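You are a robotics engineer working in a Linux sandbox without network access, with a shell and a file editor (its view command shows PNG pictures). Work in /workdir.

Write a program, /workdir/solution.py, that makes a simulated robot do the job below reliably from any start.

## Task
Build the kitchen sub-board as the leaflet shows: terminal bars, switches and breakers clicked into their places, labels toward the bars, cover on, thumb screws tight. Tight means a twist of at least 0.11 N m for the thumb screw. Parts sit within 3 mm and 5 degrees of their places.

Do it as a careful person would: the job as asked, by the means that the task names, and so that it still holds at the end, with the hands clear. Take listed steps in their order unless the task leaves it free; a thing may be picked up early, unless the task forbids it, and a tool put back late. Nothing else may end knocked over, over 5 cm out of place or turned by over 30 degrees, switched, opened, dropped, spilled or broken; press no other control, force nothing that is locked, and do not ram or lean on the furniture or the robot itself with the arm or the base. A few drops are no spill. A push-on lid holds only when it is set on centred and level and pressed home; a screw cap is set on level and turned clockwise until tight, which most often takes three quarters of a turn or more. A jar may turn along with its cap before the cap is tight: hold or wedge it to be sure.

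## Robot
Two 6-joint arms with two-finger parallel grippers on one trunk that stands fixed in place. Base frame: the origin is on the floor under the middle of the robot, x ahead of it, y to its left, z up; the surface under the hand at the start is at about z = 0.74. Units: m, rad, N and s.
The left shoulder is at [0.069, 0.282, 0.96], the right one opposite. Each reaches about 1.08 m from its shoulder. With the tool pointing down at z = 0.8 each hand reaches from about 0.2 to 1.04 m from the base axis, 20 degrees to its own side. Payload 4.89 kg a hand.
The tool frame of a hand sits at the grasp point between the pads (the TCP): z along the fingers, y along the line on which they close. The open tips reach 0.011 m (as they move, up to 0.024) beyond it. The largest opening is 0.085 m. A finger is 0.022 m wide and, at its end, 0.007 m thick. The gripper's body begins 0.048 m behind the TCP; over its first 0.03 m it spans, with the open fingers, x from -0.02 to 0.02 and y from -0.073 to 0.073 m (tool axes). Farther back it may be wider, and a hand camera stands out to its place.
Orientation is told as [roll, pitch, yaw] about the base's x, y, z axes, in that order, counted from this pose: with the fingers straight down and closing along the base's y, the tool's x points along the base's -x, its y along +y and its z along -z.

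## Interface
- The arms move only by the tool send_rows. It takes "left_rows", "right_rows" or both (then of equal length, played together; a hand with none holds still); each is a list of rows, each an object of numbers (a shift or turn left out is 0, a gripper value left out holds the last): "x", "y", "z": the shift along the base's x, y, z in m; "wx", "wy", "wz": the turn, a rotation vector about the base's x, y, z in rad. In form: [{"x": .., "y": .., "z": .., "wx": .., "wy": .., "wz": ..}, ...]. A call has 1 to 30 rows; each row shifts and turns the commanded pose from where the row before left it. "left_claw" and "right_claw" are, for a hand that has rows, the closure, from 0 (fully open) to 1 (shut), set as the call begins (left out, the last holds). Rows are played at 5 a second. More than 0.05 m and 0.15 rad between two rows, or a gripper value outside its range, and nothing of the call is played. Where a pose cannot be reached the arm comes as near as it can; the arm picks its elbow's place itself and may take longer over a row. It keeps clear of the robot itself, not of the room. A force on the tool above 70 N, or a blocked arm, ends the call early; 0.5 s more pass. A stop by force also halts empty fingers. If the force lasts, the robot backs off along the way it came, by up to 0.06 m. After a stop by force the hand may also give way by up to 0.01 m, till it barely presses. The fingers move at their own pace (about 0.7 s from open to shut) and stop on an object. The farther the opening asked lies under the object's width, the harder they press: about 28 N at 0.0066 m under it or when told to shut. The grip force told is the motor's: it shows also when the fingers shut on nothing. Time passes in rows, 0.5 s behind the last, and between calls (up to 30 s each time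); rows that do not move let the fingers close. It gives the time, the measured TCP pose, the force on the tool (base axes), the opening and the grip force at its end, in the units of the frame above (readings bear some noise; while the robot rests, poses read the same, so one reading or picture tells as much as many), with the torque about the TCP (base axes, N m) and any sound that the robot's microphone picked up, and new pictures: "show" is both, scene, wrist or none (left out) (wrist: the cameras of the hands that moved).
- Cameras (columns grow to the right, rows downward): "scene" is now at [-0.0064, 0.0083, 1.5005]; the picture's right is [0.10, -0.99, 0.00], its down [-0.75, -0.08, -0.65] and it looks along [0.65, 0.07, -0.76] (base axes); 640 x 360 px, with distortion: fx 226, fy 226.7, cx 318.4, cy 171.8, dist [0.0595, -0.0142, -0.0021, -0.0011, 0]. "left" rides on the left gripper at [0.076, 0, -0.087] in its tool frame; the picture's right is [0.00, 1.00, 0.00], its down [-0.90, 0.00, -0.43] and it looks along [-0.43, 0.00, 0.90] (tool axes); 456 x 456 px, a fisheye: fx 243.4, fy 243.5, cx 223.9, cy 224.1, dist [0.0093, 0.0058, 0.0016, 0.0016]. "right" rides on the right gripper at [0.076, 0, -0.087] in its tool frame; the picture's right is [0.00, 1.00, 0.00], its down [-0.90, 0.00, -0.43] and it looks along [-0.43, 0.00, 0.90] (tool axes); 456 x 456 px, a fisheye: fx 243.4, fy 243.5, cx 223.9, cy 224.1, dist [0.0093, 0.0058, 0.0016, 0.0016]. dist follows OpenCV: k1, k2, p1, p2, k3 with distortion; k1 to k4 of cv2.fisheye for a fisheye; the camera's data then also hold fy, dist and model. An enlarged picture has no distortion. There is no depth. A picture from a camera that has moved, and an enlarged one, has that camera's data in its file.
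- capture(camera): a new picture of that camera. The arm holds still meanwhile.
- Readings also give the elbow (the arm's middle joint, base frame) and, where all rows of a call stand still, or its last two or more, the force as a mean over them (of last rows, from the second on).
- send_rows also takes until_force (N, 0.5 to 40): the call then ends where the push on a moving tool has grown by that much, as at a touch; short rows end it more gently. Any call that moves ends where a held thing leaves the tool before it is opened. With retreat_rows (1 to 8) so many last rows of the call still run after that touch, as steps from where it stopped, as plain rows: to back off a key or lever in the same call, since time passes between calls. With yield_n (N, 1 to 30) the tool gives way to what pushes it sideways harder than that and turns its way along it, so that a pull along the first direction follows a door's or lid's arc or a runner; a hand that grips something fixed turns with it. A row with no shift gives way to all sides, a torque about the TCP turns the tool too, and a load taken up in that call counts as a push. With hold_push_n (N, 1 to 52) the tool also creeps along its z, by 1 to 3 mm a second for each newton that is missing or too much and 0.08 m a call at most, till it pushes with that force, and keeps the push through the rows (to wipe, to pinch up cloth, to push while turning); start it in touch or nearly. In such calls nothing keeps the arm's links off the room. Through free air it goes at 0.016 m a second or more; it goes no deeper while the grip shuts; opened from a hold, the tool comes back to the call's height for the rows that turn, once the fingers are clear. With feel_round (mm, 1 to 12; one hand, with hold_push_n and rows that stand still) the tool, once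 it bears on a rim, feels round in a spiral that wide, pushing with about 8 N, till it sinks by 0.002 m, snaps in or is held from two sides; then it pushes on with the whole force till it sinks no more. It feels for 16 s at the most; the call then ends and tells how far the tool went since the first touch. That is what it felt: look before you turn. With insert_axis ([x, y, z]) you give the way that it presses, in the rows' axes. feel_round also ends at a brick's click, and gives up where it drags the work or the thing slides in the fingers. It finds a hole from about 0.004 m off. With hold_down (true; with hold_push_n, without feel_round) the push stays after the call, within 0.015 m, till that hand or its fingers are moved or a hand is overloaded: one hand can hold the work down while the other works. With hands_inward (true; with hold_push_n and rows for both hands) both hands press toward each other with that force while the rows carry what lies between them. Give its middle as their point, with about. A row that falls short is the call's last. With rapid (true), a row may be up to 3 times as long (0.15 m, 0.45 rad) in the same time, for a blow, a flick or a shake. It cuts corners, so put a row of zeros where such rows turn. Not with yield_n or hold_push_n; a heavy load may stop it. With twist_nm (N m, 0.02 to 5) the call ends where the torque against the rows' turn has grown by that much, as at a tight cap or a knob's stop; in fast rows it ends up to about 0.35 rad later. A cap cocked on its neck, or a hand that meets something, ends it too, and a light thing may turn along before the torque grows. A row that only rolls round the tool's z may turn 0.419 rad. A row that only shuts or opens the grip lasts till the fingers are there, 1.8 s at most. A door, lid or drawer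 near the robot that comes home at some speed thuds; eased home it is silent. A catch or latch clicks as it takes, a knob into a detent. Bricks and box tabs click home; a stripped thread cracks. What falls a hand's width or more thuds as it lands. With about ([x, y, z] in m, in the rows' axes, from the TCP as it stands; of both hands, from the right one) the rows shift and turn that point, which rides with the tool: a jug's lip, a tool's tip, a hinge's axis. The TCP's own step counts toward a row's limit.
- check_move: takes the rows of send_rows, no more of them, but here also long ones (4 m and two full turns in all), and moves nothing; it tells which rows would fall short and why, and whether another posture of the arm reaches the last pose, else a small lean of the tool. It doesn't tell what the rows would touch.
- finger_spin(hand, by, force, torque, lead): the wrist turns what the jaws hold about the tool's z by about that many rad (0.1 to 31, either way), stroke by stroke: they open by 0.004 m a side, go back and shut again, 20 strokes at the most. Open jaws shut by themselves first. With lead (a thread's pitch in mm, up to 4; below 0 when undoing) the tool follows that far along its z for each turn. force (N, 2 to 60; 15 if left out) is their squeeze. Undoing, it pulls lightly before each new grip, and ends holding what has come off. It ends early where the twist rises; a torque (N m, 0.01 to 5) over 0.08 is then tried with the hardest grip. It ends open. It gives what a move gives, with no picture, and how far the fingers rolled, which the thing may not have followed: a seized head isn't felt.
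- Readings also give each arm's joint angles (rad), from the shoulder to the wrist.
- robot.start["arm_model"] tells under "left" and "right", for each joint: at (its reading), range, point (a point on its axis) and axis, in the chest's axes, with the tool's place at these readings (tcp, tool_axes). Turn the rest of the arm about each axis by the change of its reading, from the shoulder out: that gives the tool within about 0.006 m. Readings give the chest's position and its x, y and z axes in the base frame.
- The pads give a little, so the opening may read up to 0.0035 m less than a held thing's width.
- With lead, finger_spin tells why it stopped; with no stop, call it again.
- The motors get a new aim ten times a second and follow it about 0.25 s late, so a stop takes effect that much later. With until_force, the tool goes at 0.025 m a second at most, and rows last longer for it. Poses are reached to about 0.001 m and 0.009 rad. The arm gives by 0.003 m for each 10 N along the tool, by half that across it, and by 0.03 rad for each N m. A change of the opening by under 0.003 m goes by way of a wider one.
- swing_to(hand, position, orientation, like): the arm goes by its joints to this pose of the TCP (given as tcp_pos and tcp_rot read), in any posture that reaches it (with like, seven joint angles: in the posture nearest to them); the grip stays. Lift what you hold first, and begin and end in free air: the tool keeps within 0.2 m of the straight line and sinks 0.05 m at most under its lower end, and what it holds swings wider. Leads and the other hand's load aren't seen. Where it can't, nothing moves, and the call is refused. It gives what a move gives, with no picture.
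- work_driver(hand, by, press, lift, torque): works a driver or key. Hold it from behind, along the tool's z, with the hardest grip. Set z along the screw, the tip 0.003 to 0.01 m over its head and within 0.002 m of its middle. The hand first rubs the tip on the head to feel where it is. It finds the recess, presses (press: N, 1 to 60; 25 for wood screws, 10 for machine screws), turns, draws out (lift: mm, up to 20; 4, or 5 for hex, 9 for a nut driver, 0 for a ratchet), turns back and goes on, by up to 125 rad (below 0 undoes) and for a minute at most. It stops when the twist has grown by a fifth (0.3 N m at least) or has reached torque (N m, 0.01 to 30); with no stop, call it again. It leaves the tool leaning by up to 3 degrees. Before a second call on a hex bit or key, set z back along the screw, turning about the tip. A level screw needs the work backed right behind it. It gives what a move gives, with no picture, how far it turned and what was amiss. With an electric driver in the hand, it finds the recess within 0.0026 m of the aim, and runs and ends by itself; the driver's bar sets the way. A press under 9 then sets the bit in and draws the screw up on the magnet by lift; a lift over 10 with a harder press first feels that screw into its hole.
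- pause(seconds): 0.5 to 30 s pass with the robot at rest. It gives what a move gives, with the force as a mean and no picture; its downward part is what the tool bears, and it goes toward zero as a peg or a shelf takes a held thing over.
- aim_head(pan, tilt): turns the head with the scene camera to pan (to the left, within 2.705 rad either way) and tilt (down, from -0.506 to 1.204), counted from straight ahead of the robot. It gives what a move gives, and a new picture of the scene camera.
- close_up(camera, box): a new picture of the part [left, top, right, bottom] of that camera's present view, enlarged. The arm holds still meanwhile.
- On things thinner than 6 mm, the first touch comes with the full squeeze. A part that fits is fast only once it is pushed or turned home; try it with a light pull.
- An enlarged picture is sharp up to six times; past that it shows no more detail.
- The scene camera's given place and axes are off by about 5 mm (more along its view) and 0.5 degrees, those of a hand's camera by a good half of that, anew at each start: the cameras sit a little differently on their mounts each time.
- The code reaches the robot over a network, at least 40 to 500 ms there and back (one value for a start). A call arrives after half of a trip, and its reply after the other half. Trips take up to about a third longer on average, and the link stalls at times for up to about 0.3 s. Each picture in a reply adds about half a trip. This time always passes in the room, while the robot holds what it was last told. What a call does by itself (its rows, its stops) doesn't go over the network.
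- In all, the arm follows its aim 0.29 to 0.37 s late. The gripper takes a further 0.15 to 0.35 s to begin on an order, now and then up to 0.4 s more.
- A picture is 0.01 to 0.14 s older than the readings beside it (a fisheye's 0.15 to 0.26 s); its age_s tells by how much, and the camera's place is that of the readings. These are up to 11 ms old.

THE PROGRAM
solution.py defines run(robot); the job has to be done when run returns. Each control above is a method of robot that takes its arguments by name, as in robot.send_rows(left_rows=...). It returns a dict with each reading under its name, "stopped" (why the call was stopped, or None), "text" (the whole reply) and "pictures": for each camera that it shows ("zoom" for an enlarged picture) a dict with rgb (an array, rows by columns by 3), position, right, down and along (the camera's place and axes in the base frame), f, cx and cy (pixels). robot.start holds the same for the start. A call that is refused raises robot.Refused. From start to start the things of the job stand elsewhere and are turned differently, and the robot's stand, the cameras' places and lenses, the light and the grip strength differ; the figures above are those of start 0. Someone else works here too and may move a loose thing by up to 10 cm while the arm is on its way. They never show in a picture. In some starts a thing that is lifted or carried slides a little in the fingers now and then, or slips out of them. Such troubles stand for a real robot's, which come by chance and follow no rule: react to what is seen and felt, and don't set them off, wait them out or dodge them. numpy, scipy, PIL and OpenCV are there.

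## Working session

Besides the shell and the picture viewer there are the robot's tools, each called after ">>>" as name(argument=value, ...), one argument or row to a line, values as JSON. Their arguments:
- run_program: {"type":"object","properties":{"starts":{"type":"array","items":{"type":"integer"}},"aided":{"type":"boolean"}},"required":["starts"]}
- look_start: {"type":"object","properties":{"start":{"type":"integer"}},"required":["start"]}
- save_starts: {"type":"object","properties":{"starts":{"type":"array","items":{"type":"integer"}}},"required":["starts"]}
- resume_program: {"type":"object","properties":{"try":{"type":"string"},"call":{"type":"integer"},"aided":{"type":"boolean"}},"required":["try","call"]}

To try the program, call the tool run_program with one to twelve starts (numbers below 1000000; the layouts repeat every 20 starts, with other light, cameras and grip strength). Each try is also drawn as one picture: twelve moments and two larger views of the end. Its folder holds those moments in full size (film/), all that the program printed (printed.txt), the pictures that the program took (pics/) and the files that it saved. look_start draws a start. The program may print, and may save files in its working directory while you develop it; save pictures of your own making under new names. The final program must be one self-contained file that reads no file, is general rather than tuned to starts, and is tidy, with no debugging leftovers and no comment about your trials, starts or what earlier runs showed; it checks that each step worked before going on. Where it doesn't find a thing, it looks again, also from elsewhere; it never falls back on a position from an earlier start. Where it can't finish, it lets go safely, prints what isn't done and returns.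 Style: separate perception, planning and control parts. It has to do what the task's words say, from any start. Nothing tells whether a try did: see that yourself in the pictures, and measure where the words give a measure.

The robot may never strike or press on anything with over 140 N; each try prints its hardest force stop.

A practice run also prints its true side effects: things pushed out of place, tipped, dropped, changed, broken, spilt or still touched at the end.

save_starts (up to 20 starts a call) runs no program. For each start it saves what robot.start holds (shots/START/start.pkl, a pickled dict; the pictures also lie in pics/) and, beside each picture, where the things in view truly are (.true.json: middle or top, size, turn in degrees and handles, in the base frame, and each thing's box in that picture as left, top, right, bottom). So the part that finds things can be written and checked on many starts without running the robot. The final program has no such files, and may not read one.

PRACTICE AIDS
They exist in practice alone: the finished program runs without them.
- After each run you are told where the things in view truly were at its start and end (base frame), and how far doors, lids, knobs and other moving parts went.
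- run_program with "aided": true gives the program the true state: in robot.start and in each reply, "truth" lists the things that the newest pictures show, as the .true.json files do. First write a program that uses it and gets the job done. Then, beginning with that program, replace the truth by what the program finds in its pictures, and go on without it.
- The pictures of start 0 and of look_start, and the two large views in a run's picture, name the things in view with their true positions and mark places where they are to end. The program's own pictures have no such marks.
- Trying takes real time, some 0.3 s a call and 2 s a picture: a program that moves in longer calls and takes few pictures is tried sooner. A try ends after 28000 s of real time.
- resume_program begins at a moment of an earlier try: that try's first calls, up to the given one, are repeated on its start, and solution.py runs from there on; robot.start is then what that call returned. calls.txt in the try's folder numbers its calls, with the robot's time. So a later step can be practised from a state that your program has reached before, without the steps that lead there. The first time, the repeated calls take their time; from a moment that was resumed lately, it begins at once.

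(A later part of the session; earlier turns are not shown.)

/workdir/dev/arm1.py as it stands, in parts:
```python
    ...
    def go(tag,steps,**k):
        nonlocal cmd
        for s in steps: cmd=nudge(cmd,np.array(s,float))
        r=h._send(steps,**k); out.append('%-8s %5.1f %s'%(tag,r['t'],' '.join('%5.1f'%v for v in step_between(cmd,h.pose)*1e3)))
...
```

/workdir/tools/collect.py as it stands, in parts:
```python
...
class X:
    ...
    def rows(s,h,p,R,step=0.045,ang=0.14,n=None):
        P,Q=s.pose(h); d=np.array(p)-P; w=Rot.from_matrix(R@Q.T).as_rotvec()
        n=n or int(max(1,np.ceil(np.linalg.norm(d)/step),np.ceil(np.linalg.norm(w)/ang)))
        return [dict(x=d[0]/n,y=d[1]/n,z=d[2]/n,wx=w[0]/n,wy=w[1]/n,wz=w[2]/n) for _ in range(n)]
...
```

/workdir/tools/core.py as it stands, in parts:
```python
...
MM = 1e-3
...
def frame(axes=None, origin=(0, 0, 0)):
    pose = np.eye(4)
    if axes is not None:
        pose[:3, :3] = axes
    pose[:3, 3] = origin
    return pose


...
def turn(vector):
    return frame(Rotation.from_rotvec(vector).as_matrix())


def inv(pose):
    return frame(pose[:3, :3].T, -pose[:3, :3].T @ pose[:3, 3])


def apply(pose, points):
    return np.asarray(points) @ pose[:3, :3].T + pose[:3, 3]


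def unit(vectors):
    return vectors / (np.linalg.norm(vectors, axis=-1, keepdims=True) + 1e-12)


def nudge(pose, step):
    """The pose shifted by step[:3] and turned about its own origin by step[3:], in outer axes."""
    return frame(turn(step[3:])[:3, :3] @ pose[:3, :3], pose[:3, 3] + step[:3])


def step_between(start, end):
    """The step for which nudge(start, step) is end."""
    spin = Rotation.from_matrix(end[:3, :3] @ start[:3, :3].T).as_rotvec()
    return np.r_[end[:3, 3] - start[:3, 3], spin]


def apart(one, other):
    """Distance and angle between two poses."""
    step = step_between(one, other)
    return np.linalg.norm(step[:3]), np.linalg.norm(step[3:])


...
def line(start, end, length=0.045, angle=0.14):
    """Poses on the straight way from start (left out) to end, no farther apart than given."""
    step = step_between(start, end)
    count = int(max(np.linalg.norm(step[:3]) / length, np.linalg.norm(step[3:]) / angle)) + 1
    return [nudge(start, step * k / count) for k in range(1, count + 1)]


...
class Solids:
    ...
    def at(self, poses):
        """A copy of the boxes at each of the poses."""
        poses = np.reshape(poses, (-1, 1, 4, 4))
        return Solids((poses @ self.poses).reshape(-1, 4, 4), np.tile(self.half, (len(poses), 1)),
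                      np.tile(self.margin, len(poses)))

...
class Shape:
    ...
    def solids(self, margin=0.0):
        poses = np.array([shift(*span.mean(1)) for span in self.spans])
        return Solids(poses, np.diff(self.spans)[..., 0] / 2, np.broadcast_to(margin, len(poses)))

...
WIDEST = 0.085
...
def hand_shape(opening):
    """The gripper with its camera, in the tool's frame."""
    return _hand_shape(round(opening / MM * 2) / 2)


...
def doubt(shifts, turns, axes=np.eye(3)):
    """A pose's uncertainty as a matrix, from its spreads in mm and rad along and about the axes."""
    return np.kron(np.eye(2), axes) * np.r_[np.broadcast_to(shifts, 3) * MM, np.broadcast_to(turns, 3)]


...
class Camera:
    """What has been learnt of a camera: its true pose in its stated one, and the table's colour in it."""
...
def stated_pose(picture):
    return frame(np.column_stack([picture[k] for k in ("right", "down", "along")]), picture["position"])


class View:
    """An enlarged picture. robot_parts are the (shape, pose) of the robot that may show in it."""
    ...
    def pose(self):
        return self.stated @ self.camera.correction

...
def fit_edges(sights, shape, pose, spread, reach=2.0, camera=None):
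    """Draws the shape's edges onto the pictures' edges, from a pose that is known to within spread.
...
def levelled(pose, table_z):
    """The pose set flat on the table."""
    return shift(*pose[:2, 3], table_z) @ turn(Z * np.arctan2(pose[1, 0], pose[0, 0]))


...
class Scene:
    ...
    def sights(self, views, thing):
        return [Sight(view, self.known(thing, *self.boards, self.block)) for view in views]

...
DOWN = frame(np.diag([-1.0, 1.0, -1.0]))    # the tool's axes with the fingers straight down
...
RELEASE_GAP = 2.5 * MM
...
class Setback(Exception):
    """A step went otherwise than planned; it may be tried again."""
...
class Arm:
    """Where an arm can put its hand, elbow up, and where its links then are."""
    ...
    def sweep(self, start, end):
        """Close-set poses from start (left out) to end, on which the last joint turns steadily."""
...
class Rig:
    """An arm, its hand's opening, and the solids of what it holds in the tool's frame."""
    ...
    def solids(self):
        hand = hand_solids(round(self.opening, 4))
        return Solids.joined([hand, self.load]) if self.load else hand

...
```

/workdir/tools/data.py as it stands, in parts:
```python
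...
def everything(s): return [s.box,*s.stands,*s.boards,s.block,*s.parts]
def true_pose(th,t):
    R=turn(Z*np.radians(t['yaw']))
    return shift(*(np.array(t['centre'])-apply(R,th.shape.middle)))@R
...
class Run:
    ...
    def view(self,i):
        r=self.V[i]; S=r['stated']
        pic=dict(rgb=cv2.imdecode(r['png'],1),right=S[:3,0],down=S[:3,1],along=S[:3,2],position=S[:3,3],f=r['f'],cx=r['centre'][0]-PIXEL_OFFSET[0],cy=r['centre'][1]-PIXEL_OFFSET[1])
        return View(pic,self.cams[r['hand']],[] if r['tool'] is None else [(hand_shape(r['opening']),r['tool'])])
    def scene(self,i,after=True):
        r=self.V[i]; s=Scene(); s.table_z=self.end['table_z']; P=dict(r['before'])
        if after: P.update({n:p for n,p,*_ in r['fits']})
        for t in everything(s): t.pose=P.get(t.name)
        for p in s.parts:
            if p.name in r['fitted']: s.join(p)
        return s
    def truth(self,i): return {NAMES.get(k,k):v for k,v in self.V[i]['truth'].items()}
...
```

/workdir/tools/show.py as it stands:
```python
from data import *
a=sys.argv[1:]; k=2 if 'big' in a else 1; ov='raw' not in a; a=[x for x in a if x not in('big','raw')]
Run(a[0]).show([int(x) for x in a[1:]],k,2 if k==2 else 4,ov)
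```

View /workdir/view/a.png

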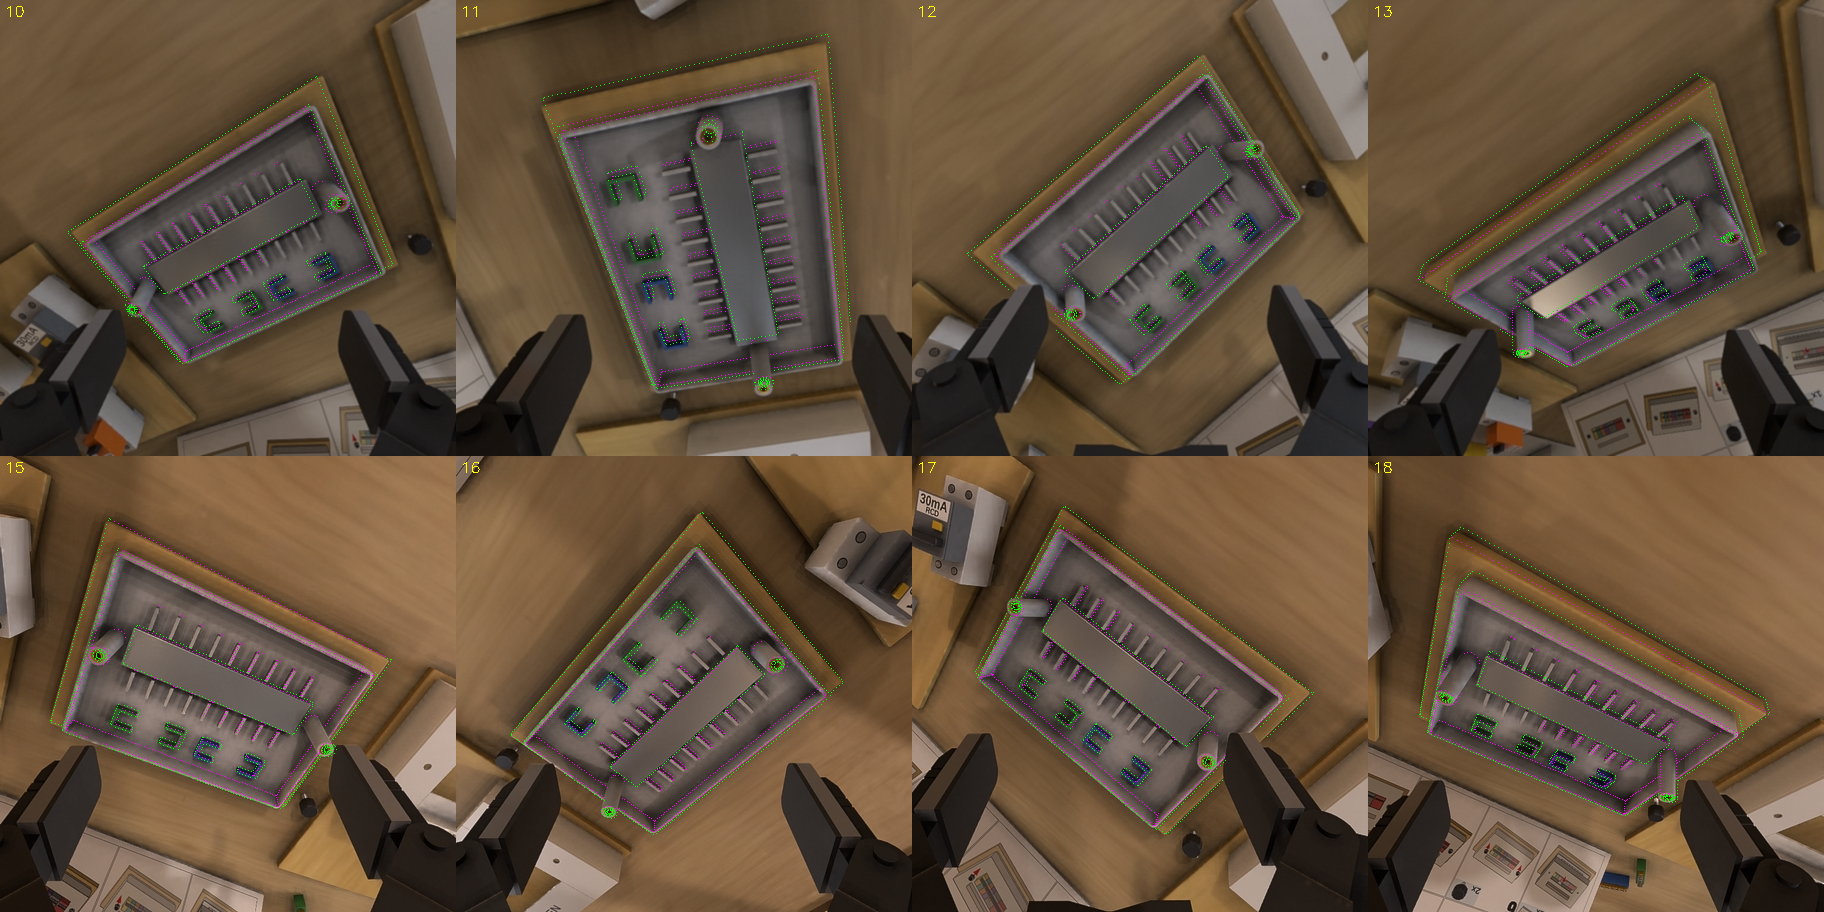

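```bash
cd /workdir/tools && export OMP_NUM_THREADS=1 OPENBLAS_NUM_THREADS=1 && cat > t3.py <<'EOF'
from data import *
R=Run('131')
for h,idx in (('left',range(10,15)),('right',range(15,20))):
    cal=R.cams[h].correction.copy(); print(h,step_between(frame(),cal)*1e3)
    s=R.scene(idx[0]); T=true_pose(s.box,R.truth(idx[0])['back box'][0])
    for i in idx:
        v=R.view(i); sg=s.sights([v],s.box); p=T
        for reach in (5,3,2,1.5):
            f=fit_edges(sg,s.box.shape,p,doubt(20,0.1),reach); p=f.pose
        d=step_between(T,p); print(i,'e%.2f'%f.edges,'world',d*1e3,'cam',(apply(p,s.box.shape.middle)-apply(T,s.box.shape.middle))@v.pose[:3,:3]*1e3, v.pose[:3,2])
    vs=[R.view(i) for i in idx]; sg=s.sights(vs,s.box); p=T
    for it in range(6):
        f=fit_edges(sg,s.box.shape,levelled(p,p[2,3]),doubt((5,5,4),(0.001,0.001,0.05)),reach=2,camera=R.cams[h]); p=f.pose
        print(it,'e%.2f'%f.edges,step_between(frame(),R.cams[h].correction)*1e3,step_between(T,p)*1e3)
EOF
python t3.py; grep -c . ../tab.txt; grep "back box" ../tab.txt | head -20
```

```text
left [ 3.11  0.14 -3.35 -2.08 -2.75  0.74]
10 e0.77 world [-0.48  0.07  0.09 -0.7   1.09 -2.63] cam [-0.14 -0.34 -0.27] [ 0.37 -0.22 -0.9 ]
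11 e0.79 world [-0.36 -0.08  0.16 -0.99  2.15 -3.81] cam [ 0.27 -0.02 -0.19] [ 0.08  0.43 -0.9 ]
12 e0.79 world [-0.49 -0.15  0.27  1.88  4.36 -1.94] cam [-0.29 -0.04 -0.39] [ 0.33  0.09 -0.94]
13 e0.62 world [-0.19 -0.26  0.18 -0.93 -2.2  -3.52] cam [-0.28  0.1  -0.26] [ 0.7  -0.24 -0.67]
14 e0.79 world [-0.39 -0.14  0.31  0.82  5.42 -2.9 ] cam [-0.01  0.37 -0.16] [-0.32 -0.28 -0.9 ]
0 e0.75 [ 3.13  0.13 -3.35 -2.15 -2.83  1.05] [-0.37 -0.12  0.19 -0.35  0.36 -3.26]
1 e0.75 [ 3.16  0.12 -3.35 -2.16 -2.91  1.16] [-0.37 -0.12  0.19 -0.34  0.36 -3.38]
2 e0.75 [ 3.17  0.12 -3.35 -2.17 -2.95  1.21] [-0.37 -0.12  0.19 -0.34  0.36 -3.44]
3 e0.75 [ 3.17  0.12 -3.35 -2.17 -2.96  1.23] [-0.37 -0.12  0.19 -0.34  0.36 -3.47]
4 e0.75 [ 3.17  0.12 -3.35 -2.17 -2.97  1.24] [-0.37 -0.12  0.19 -0.34  0.36 -3.48]
5 e0.75 [ 3.18  0.12 -3.35 -2.17 -2.97  1.24] [-0.37 -0.12  0.19 -0.34  0.36 -3.48]
right [-1.88  0.74  1.06 -6.24 12.03  0.11]
15 e0.79 world [ 0.92 -1.47 -0.77  2.83  0.26  1.96] cam [-1.83 -0.17  0.76] [ 0.39  0.19 -0.9 ]
16 e0.84 world [ 0.49  0.94 -1.   -1.06  3.87  2.25] cam [-1.15 -0.2   1.  ] [-0.32  0.31 -0.9 ]
17 e0.79 world [ 1.05 -1.2  -0.37  3.51  3.18  3.62] cam [-1.57 -0.03  0.89] [ 0.35 -0.1  -0.93]
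18 e0.71 world [ 1.04 -1.24 -0.13 -0.15 -4.6   3.16] cam [-1.45 -0.12  0.47] [ 0.72  0.21 -0.66]
19 e0.82 world [-1.28 -1.14 -1.16 -4.   -0.11  2.35] cam [-1.41  0.26  1.4 ] [ 0.06 -0.43 -0.9 ]
0 e0.79 [-0.14  1.09  0.68 -3.92 10.69 -0.07] [-0.01 -0.37 -0.66 -0.43  0.02  1.69]
1 e0.78 [-0.01  1.21  0.66 -3.49 10.3   0.26] [-0.02 -0.38 -0.66 -0.54  0.09  1.28]
2 e0.78 [ 0.02  1.23  0.66 -3.45 10.21  0.4 ] [-0.02 -0.38 -0.66 -0.54  0.09  1.11]
3 e0.78 [ 0.03  1.23  0.66 -3.44 10.19  0.44] [-0.02 -0.38 -0.66 -0.53  0.09  1.06]
4 e0.78 [ 0.03  1.23  0.66 -3.44 10.18  0.46] [-0.02 -0.38 -0.66 -0.53  0.09  1.05]
5 e0.78 [ 0.03  1.23  0.66 -3.44 10.18  0.46] [-0.02 -0.38 -0.66 -0.53  0.09  1.04]
261
  back box     0.681 0.075 0.775 | 96.0 0 0.74 0.811 
  back box     0.609 0.065 0.775 | 26.0 0 0.74 0.811 
  back box     0.528 0.126 0.775 | -164.0 0 0.74 0.811 
  back box     0.627 -0.033 0.775 | -110.0 0 0.74 0.811 
  back box     0.552 0.06 0.775 | 12.0 0 0.74 0.811 
  back box     0.497 -0.001 0.775 | 107.0 0 0.74 0.811 
  back box     0.554 0.074 0.775 | -80.0 0 0.74 0.811 
  back box     0.549 -0.035 0.775 | 85.0 0 0.74 0.811 
  back box     0.585 0.093 0.775 | -90.0 0 0.74 0.811 
  back box     0.588 0.023 0.775 | -174.0 0 0.74 0.811 
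  back box     0.628 -0.065 0.775 | 10.0 0 0.74 0.811 
  back box     0.58 -0.03 0.775 | -90.0 0 0.74 0.811 
  back box     0.533 0.172 0.775 | 66.0 0 0.74 0.811 
  back box     0.553 0.068 0.775 | 179.0 0 0.74 0.811 
  back box     0.647 0.126 0.775 | -88.0 0 0.74 0.811 
  back box     0.609 0.053 0.775 | -94.0 0 0.74 0.811 
  back box     0.577 0.061 0.775 | -88.0 0 0.74 0.811 
  back box     0.646 -0.004 0.775 | -168.0 0 0.74 0.811 
  back box     0.515 -0.031 0.775 | -56.0 0 0.74 0.811 
  back box     0.52 0.169 0.775 | 84.0 0 0.74 0.811 
```

```bash
cd /workdir/tools && export OMP_NUM_THREADS=1 OPENBLAS_NUM_THREADS=1 && cat > t3.py <<'EOF'
from data import *
R=Run('131')
R.cams['right'].correction=nudge(frame(),np.array([0.03,1.23,0.66,-3.44,10.18,0.46])*1e-3)
for name,idx in (('main switch',[4,5,6,7]),('trip switch',[4,5,6,7]),('hob breaker',[4,5,6,7]),('main switch',[106]),('main switch',[107]),('main switch',[116]),('main switch',[117]),('main switch',[106,107,116,117]),('trip switch',[122,123])):
    s=R.scene(106); th=next(t for t in everything(s) if t.name==name); T=true_pose(th,R.truth(7)[name][0]); p=T
    sg=s.sights([R.view(i) for i in idx],th)
    for reach in (3,2,1.5):
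        f=fit_edges(sg,th.shape,p,doubt(20,0.1),reach); p=f.pose
    print(name,idx,'e%.2f'%f.edges,(apply(p,th.shape.middle)-apply(T,th.shape.middle))*1e3,step_between(T,p)[3:]*1e3, R.truth(7)[name][0]['centre'],R.truth(7)[name][0]['size'])
print([ (k,v[0]['centre'],v[0]['size']) for k,v in R.truth(7).items()])
EOF
python t3.py; python show.py 131 big 107 117 119 121
```

```text
main switch [4, 5, 6, 7] e0.82 [ 0.66 -0.35 -1.97] [  3.6  -10.33   3.76] [0.722, -0.421, 0.787] [0.036, 0.082, 0.076]
trip switch [4, 5, 6, 7] e0.80 [ 0.51 -0.37 -1.96] [ 0.8  -5.11  5.39] [0.553, -0.22, 0.787] [0.036, 0.082, 0.076]
hob breaker [4, 5, 6, 7] e0.80 [ 0.25 -0.26 -2.06] [ 2.84  1.08 -4.57] [0.555, -0.335, 0.787] [0.018, 0.082, 0.076]
main switch [106] e0.94 [ 0.14 -0.26 -2.86] [ 3.44  2.87 -0.93] [0.722, -0.421, 0.787] [0.036, 0.082, 0.076]
main switch [107] e0.97 [ 0.22 -0.4  -3.06] [3.28 1.61 4.55] [0.722, -0.421, 0.787] [0.036, 0.082, 0.076]
main switch [116] e0.94 [ 0.15 -0.6  -2.64] [ 5.63 -4.73  4.02] [0.722, -0.421, 0.787] [0.036, 0.082, 0.076]
main switch [117] e0.97 [-0.38 -0.68 -2.22] [-0.38 -7.76  2.26] [0.722, -0.421, 0.787] [0.036, 0.082, 0.076]
main switch [106, 107, 116, 117] e0.96 [ 0.13 -0.56 -2.7 ] [ 5.25 -1.56  4.53] [0.722, -0.421, 0.787] [0.036, 0.082, 0.076]
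trip switch [122, 123] e0.91 [-0.04 -0.86 -3.03] [-1.42 -4.4  10.41] [0.553, -0.22, 0.787] [0.036, 0.082, 0.076]
[('back box', [0.58, -0.03, 0.775], [0.26, 0.19, 0.071]), ('cover', [0.567, 0.275, 0.776], [0.232, 0.172, 0.055]), ('main switch', [0.722, -0.421, 0.787], [0.036, 0.082, 0.076]), ('trip switch', [0.553, -0.22, 0.787], [0.036, 0.082, 0.076]), ('hob breaker', [0.555, -0.335, 0.787], [0.018, 0.082, 0.076]), ('oven breaker', [0.695, -0.273, 0.787], [0.018, 0.082, 0.076]), ('socket breaker', [0.555, -0.397, 0.787], [0.018, 0.082, 0.076]), ('light breaker', [0.695, -0.335, 0.787], [0.018, 0.082, 0.076]), ('blue terminal bar', [0.917, 0.213, 0.752], [0.06, 0.014, 0.025]), ('green terminal bar', [0.846, 0.226, 0.752], [0.06, 0.014, 0.025]), ('thumb screw', [0.718, 0.419, 0.754], [0.019, 0.019, 0.028]), ('sub-board parts board', [0.625, -0.335, 0.744], [0.25, 0.3, 0.009])]
```

View /workdir/view/a.png

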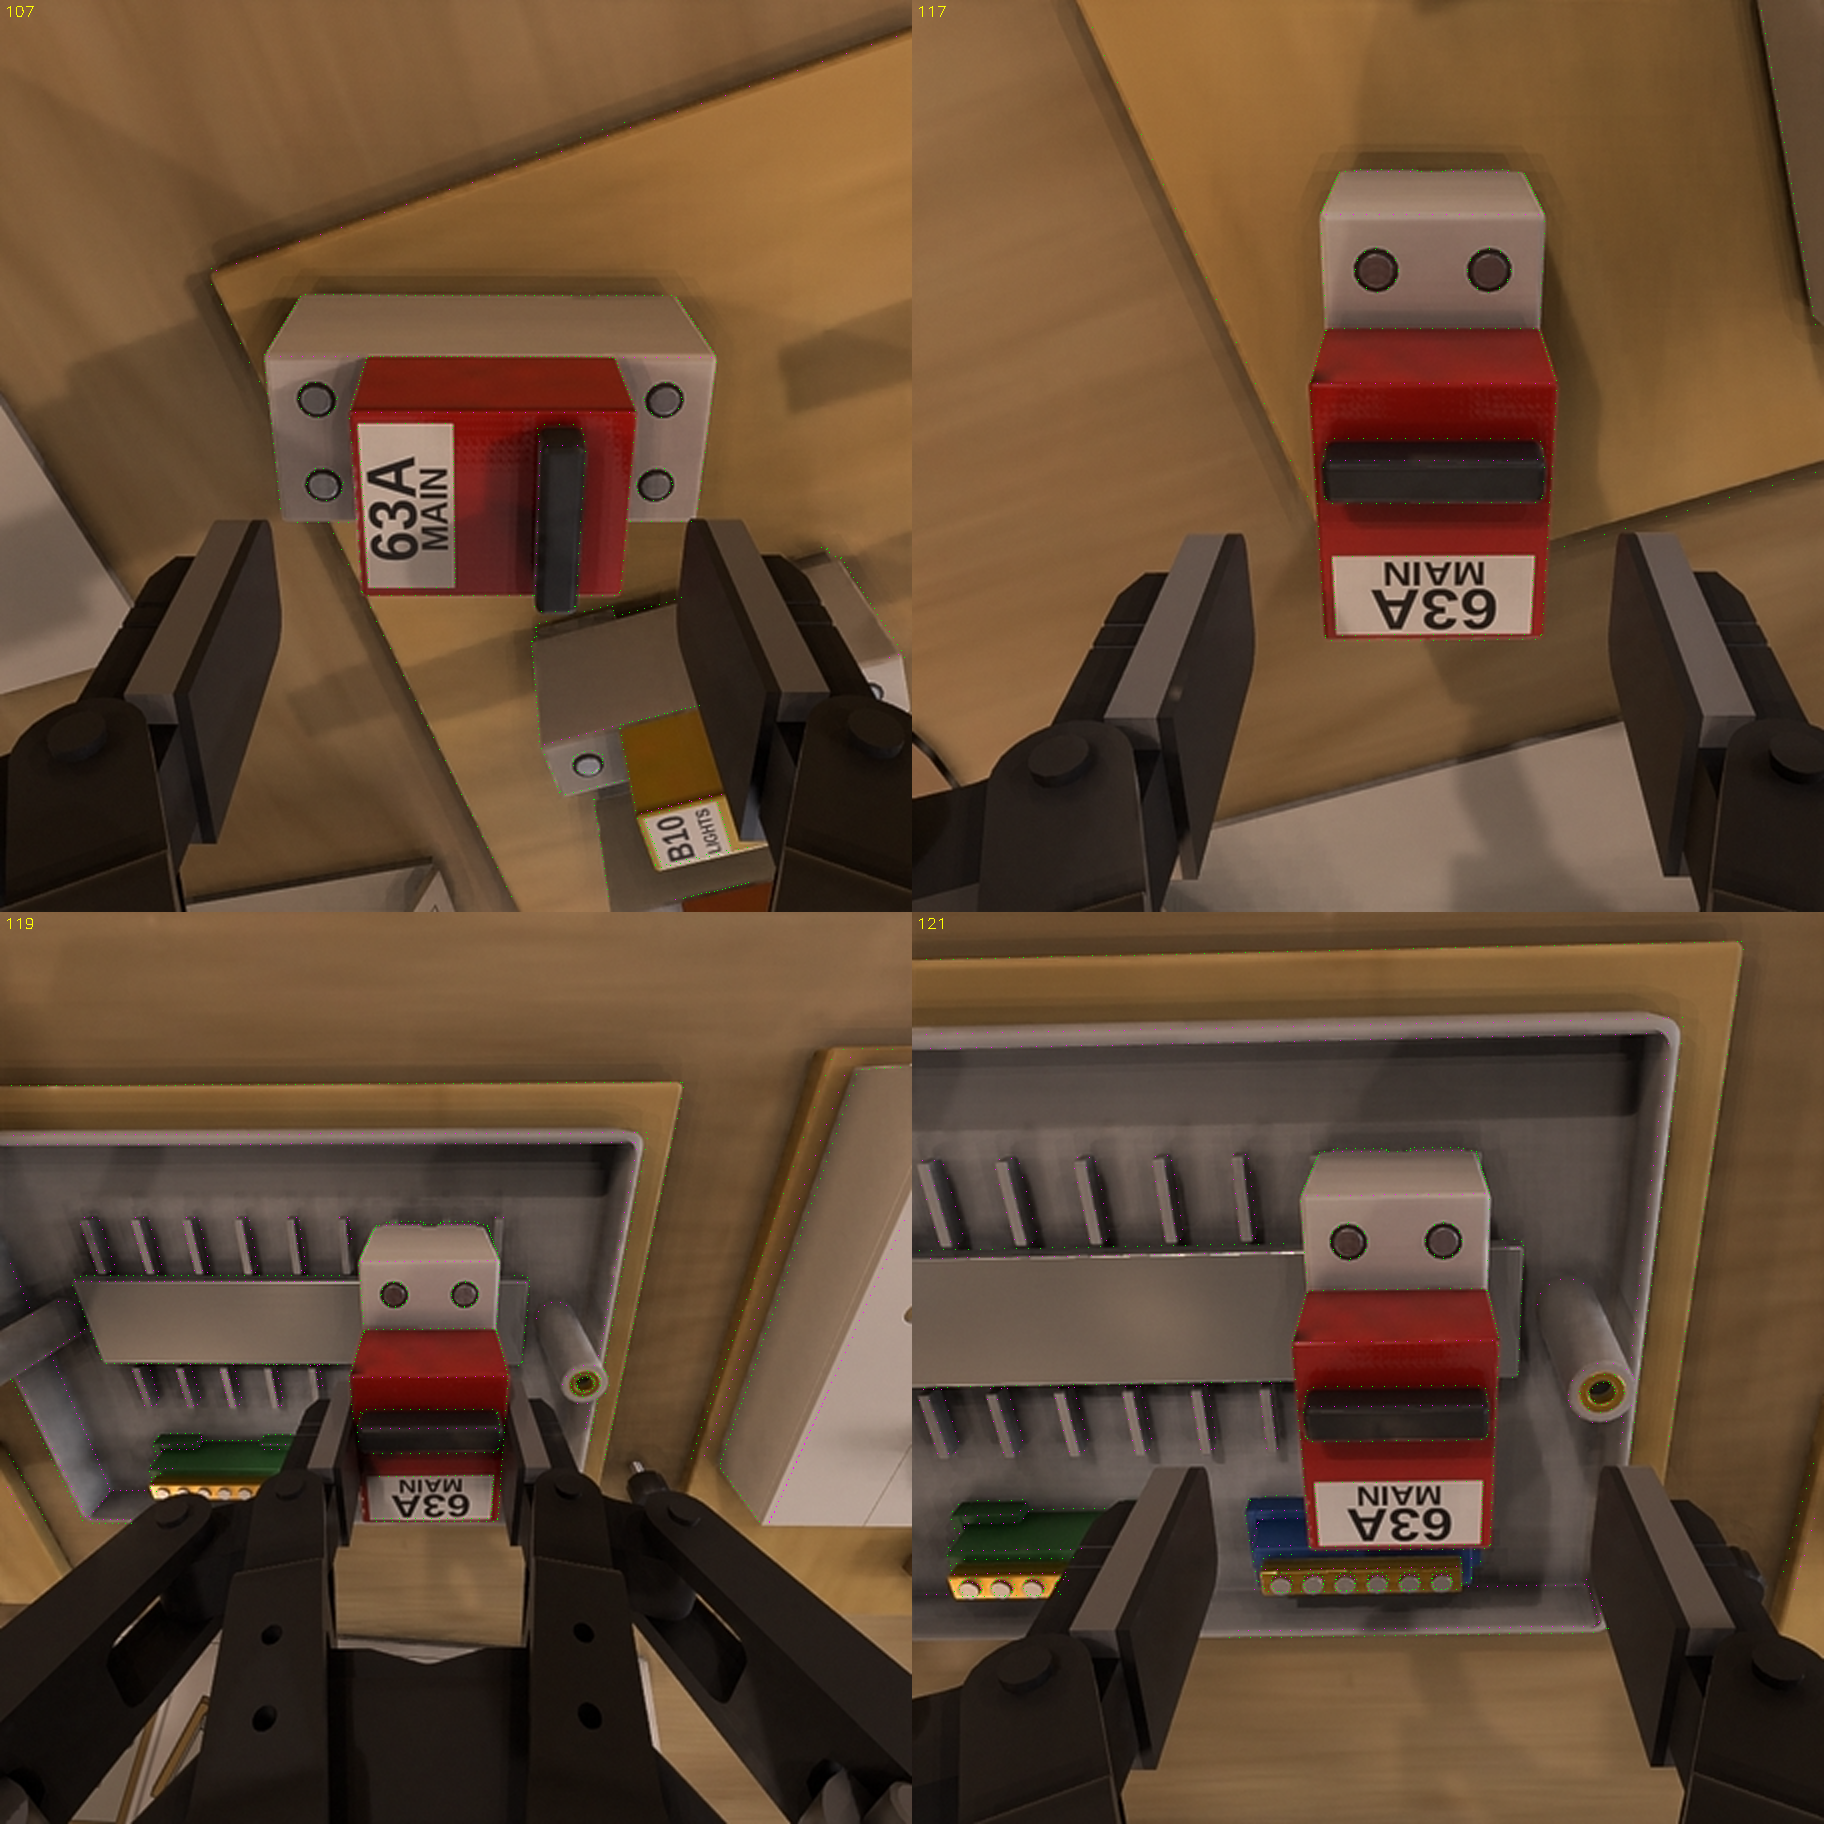

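```bash
cd /workdir && cat > src/f_control.py <<'EOF'
# ======================================================================================
# Control
# ======================================================================================

ROW_KEYS = ("x", "y", "z", "wx", "wy", "wz")
STILL = np.zeros(6)
WIDE_BOX = (96, 40, 352, 296)   # the part of a hand camera's picture that the fingers leave free


def thinned(start, poses):
    """As few of the close-set poses as keep each step within a row's limits."""
    kept = [start]
    for pose, following in zip(poses, poses[1:]):
        distance, angle = apart(kept[-1], following)
        if distance > 0.046 or angle > 0.135:
            kept.append(pose)
    return kept[1:] + poses[-1:]


class Hand:
    """One arm's hand: its readings, its camera and its motions."""

    def __init__(self, robot, name):
        self.robot, self.name = robot, name
        self.arm, self.camera = Arm(name), Camera()
        self.load = self.hold = self.width = None   # what it holds, that thing's pose in the tool, how wide
        self._read(robot.start)
        self.aim = self.pose                        # the commanded pose, from which the rows count
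        picture = robot.start["pictures"].get(name) or robot.capture(camera=name)["pictures"][name]
        self.mount = inv(self.pose) @ stated_pose(picture)
        self.lens = picture["f"], np.array([picture["cx"], picture["cy"]]), picture["rgb"].shape[0]

    def _moved_to(self, pose):
        self.pose = pose
        if self.load:
            self.load.pose = pose @ self.hold

    def _read(self, reply):
        axes = Rotation.from_euler("xyz", reply[f"{self.name}_tcp_rot"]).as_matrix()
        self._moved_to(frame(axes, reply[f"{self.name}_tcp_pos"]) @ DOWN)
        self.opening = reply[f"{self.name}_opening"]

    @property
    def rig(self):
        load = self.load.shape.solids(2 * MM).at(self.hold) if self.load else None
        return Rig(self.arm, self.opening, load)

    def _send(self, steps, opening=None, **options):
        """Plays the steps as rows. Tells whether the call was stopped."""
        options[f"{self.name}_rows"] = [dict(zip(ROW_KEYS, map(float, step))) for step in steps]
        if opening is not None:
            options[f"{self.name}_claw"] = float(np.clip(1 - opening / WIDEST, 0, 1))
        try:
            reply = self.robot.send_rows(**options)
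        except self.robot.Refused as refusal:
            raise Setback(f"a move was refused: {refusal}") from refusal
        self._read(reply)
        for step in steps:
            self.aim = nudge(self.aim, step)
        # The arm scatters about its aim, so a reading corrects the aim only in part, unless the rows were cut short.
        scatter = step_between(self.aim, self.pose)
        cut_short = reply["stopped"] or np.linalg.norm(scatter[:3]) > 6 * MM or np.linalg.norm(scatter[3:]) > 0.03
        self.aim = nudge(self.aim, scatter * (1 if cut_short else 0.2 * np.any(steps)))
        if self.load and (self.opening < self.width - 5 * MM or "left the tool" in str(reply["stopped"])):
            self.width = self.opening
            if self.opening < 2 * MM or reply["stopped"]:
                self.load = None
            raise Setback("it slipped in the fingers")
        return bool(reply["stopped"])

    def _play(self, poses, rest, **options):
        steps = [step_between(a, b) for a, b in zip([self.aim, *poses], poses)]
        return self._send(steps + [STILL] * rest, **options)

    def follow(self, waypoints):
        """Goes through the waypoints in free air and comes to rest."""
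        stops = [self.aim, *waypoints]
        poses = [pose for a, b in zip(stops, stops[1:]) if max(apart(a, b)) > 1e-4
                 for pose in thinned(a, self.arm.sweep(a, b))]
        while poses:
            now, poses = line(self.aim, poses[0], 0.049, 0.148) + poses[1:24], poses[24:]
            self._play(now, 0 if poses else 3)
            if apart(self.pose, now[-1])[0] > 0.012:
                raise Setback("the arm fell short")

    def feel(self, goal, force, length=5 * MM):
        """Goes straight to the goal unless the push grows by the force. Tells whether it did."""
        distance, angle = apart(self.aim, goal)
        poses = line(self.aim, goal, max(length, distance / 28), max(0.04, angle / 28))
        return self._play(poses, 0, until_force=force)

    def spread(self, opening):
        """Sets the fingers to an opening; what they held is let go."""
        self.load = None
        if abs(opening - self.opening) > 1.5 * MM:
            self._send([STILL] * 2, opening)

    def take(self, part, width):
        """Shuts the fingers on the part."""
        self._send([STILL] * 3, 0.0)
        if abs(self.opening - width) > 4 * MM:
            raise Setback(f"the fingers shut to {self.opening / MM:.0f} mm, not on {width / MM:.0f} mm")
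        self.load, self.hold, self.width = part, inv(self.pose) @ part.pose, width

    def roll_to(self, goal, opening, pace=0.4, **options):
        """Sets the fingers, then rolls the hand about its own axis to the goal. Tells whether it was stopped."""
        angle = step_between(self.aim, goal)[3:] @ goal[:3, 2]
        count = int(abs(angle) / pace) + 1
        rolls = [np.r_[0, 0, 0, goal[:3, 2] * angle / count]] * count
        return self._send([STILL, step_between(self.aim, goal @ turn(-Z * angle)), *rolls], opening, **options)

    def stroke(self, middle, angle, width, twist, pace):
        """Turns a knob clockwise by one stroke. Tells whether it took the twist."""
        self.roll_to(middle @ turn(-Z * angle / 2), width + 2 * RELEASE_GAP)
        return self.roll_to(middle @ turn(Z * angle / 2), 0.0, pace, twist_nm=twist)

    def look(self, points=None):
        """A picture of the points, or a wide one."""
        box = WIDE_BOX
        if points is not None:
            f, centre, size = self.lens
            local = apply(inv(self.pose @ self.mount), points)
            pixels = centre + f * unit(local[:, :2]) * np.arctan2(np.hypot(*local[:, :2].T), local[:, 2])[:, None]
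            low, high = np.clip([pixels.min(0), pixels.max(0)], 50, size - 50)
            half = max((high - low).max() / 2, 38)
            middle = np.clip((low + high) / 2, half + 30, size - half - 30)
            box = np.clip([*(middle - half), *(middle + half)], 0, size)
        picture = self.robot.close_up(camera=self.name, box=[int(side) for side in box])["pictures"]["zoom"]
        self._moved_to(stated_pose(picture) @ inv(self.mount))
        return View(picture, self.camera, [(hand_shape(self.opening), self.pose)])


class Head:
    def __init__(self, robot):
        self.robot, self.camera = robot, Camera()

    def look(self, pan, tilt):
        whole = self.robot.aim_head(pan=pan, tilt=tilt)["pictures"]["scene"]
        centre, half = np.array([whole["cx"], whole["cy"]]), whole["f"] * np.array([0.62, 0.35])
        box = np.clip([centre - half, centre + half], 0, whole["rgb"].shape[1::-1])
        reply = self.robot.close_up(camera="scene", box=[int(side) for side in box.ravel()])
        return View(reply["pictures"]["zoom"], self.camera)
EOF
grep -n "handles" -r shots/11/pics/*scene.true.json | head -3; python - <<'EOF'
import json,glob
f=glob.glob('/workdir/shots/11/pics/*scene.true.json')[0]
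d=json.load(open(f)); d=d if isinstance(d,list) else d.get('things')
for t in d:
    if 'cover' in t['name'] or 'screw' in t['name'] or 'box' in t['name']: print(t)
EOF
grep -n -i "spin" runs/00[2-8]*/calls.txt | head; grep -n -i "spin" runs/00[2-8]*/printed.txt | cut -c1-400 | head
```

```text
1:{"time_s": 0.0, "things": [{"name": "sub-board back box", "centre": [0.58, -0.03, 0.775], "size": [0.26, 0.19, 0.071], "yaw": -90.0, "tilt": 0, "foot_top_z": [0.74, 0.811], "box": [272, 159, 352, 212]}, {"name": "sub-board cover", "centre": [0.567, 0.275, 0.776], "size": [0.232, 0.172, 0.055], "yaw": -90.0, "tilt": 0, "foot_top_z": [0.749, 0.804], "box": [173, 165, 257, 218]}, {"name": "red main switch", "centre": [0.722, -0.421, 0.787], "size": [0.036, 0.082, 0.076], "yaw": -109.0, "tilt": 0, "foot_top_z": [0.749, 0.825], "box": [405, 132, 419, 157]}, {"name": "grey trip switch", "centre": [0.553, -0.22, 0.787], "size": [0.036, 0.082, 0.076], "yaw": 104.0, "tilt": 0, "foot_top_z": [0.749, 0.825], "box": [357, 168, 379, 198]}, {"name": "purple hob breaker", "centre": [0.555, -0.335, 0.787], "size": [0.018, 0.082, 0.076], "yaw": -90.0, "tilt": 0, "foot_top_z": [0.749, 0.825], "box": [395, 167, 409, 194]}, {"name": "orange oven breaker", "centre": [0.695, -0.273, 0.787], "size": [0.018, 0.082, 0.076], "yaw": -90.0, "tilt": 0, "foot_top_z": [0.749, 0.825], "box": [369, 139, 380, 164]}, {"name": "teal socket breaker", "centre": [0.555, -0.397, 0.787], "size": [0.018, 0.082, 0.076], "yaw": -90.0, "tilt": 0, "foot_top_z": [0.749, 0.825], "box": [411, 166, 427, 193]}, {"name": "yellow light breaker", "centre": [0.695, -0.335, 0.787], "size": [0.018, 0.082, 0.076], "yaw": -90.0, "tilt": 0, "foot_top_z": [0.749, 0.825], "box": [385, 138, 397, 163]}, {"name": "blue terminal bar", "centre":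 [0.917, 0.214, 0.752], "size": [0.06, 0.014, 0.025], "yaw": -63.0, "tilt": 0, "foot_top_z": [0.74, 0.765], "box": [241, 120, 256, 130]}, {"name": "green terminal bar", "centre": [0.846, 0.226, 0.752], "size": [0.06, 0.014, 0.025], "yaw": -148.0, "tilt": 0, "foot_top_z": [0.74, 0.765], "box": [239, 130, 249, 143]}, {"name": "thumb screw", "centre": [0.718, 0.419, 0.754], "size": [0.019, 0.019, 0.028], "yaw": -127.0, "tilt": 0, "foot_top_z": [0.74, 0.768], "box": [183, 157, 189, 165]}, {"name": "thumb screw", "centre": [0.662, 0.124, 0.754], "size": [0.019, 0.019, 0.028], "yaw": 1.0, "tilt": 0, "foot_top_z": [0.74, 0.768], "box": [264, 164, 270, 172]}, {"name": "sub-board parts board", "centre": [0.625, -0.335, 0.744], "size": [0.25, 0.3, 0.009], "yaw": -90.0, "tilt": 0, "foot_top_z": [0.74, 0.749], "box": [353, 140, 444, 208]}, {"name": "sub-board parts board", "centre": [0.625, 0.275, 0.753], "size": [0.25, 0.3, 0.027], "yaw": -90.0, "tilt": 0, "foot_top_z": [0.74, 0.767], "box": [175, 148, 262, 221]}, {"name": "sub-board leaflet", "centre": [0.91, -0.055, 0.873], "size": [0.42, 0.193, 0.265], "yaw": -95.0, "tilt": 0, "foot_top_z": [0.74, 1.005], "box": [254, 57, 369, 140]}, {"name": "brown spares box left lid wing", "centre": [0.739, -0.709, 0.741], "handles": [[0.717, -0.695, 0.741]], "moves": "turns", "axis": [0.0, 1.0, 0.0], "pivot": [0.763, -0.712, 0.741], "now": 0.0, "shut_open": [90.0, 0.0], "box": [464, 138, 494, 150]}]}
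{'name': 'sub-board back box', 'centre': [0.58, -0.03, 0.775], 'size': [0.26, 0.19, 0.071], 'yaw': -90.0, 'tilt': 0, 'foot_top_z': [0.74, 0.811], 'box': [272, 159, 352, 212]}
{'name': 'sub-board cover', 'centre': [0.567, 0.275, 0.776], 'size': [0.232, 0.172, 0.055], 'yaw': -90.0, 'tilt': 0, 'foot_top_z': [0.749, 0.804], 'box': [173, 165, 257, 218]}
{'name': 'thumb screw', 'centre': [0.718, 0.419, 0.754], 'size': [0.019, 0.019, 0.028], 'yaw': -127.0, 'tilt': 0, 'foot_top_z': [0.74, 0.768], 'box': [183, 157, 189, 165]}
{'name': 'thumb screw', 'centre': [0.662, 0.124, 0.754], 'size': [0.019, 0.019, 0.028], 'yaw': 1.0, 'tilt': 0, 'foot_top_z': [0.74, 0.768], 'box': [264, 164, 270, 172]}
{'name': 'brown spares box left lid wing', 'centre': [0.739, -0.709, 0.741], 'handles': [[0.717, -0.695, 0.741]], 'moves': 'turns', 'axis': [0.0, 1.0, 0.0], 'pivot': [0.763, -0.712, 0.741], 'now': 0.0, 'shut_open': [90.0, 0.0], 'box': [464, 138, 494, 150]}
runs/005_start11/calls.txt:121:121 215.3 s finger_spin
runs/005_start11/calls.txt:123:123 267.9 s finger_spin
runs/005_start11/calls.txt:125:125 321.4 s finger_spin
runs/005_start11/printed.txt:49: spin t 215.3 [0.5661, -0.126, 0.8477] [-0.012, -0.005, -2.576] F [0.4, -0.8, 0.0] [0.0, 0.0, 0.03] open 0.0282 0.1 | ['fingers rolled: 12.008', 'strokes: 5']
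runs/005_start11/printed.txt:50: spin t 267.9 [0.5659, -0.1258, 0.8467] [-0.007, 0.0, -2.002] F [-0.7, -0.3, -0.9] [-0.01, 0.01, 0.01] open 0.0282 0.2 | ['fingers rolled: 12.008', 'strokes: 5']
runs/005_start11/printed.txt:51: spin t 321.4 [0.5656, -0.1258, 0.846] [-0.005, 0.005, -1.436] F [0.0, 0.6, 1.1] [-0.01, 0.02, -0.03] open 0.0282 0.0 | ['fingers rolled: 12.008', 'strokes: 5']
```

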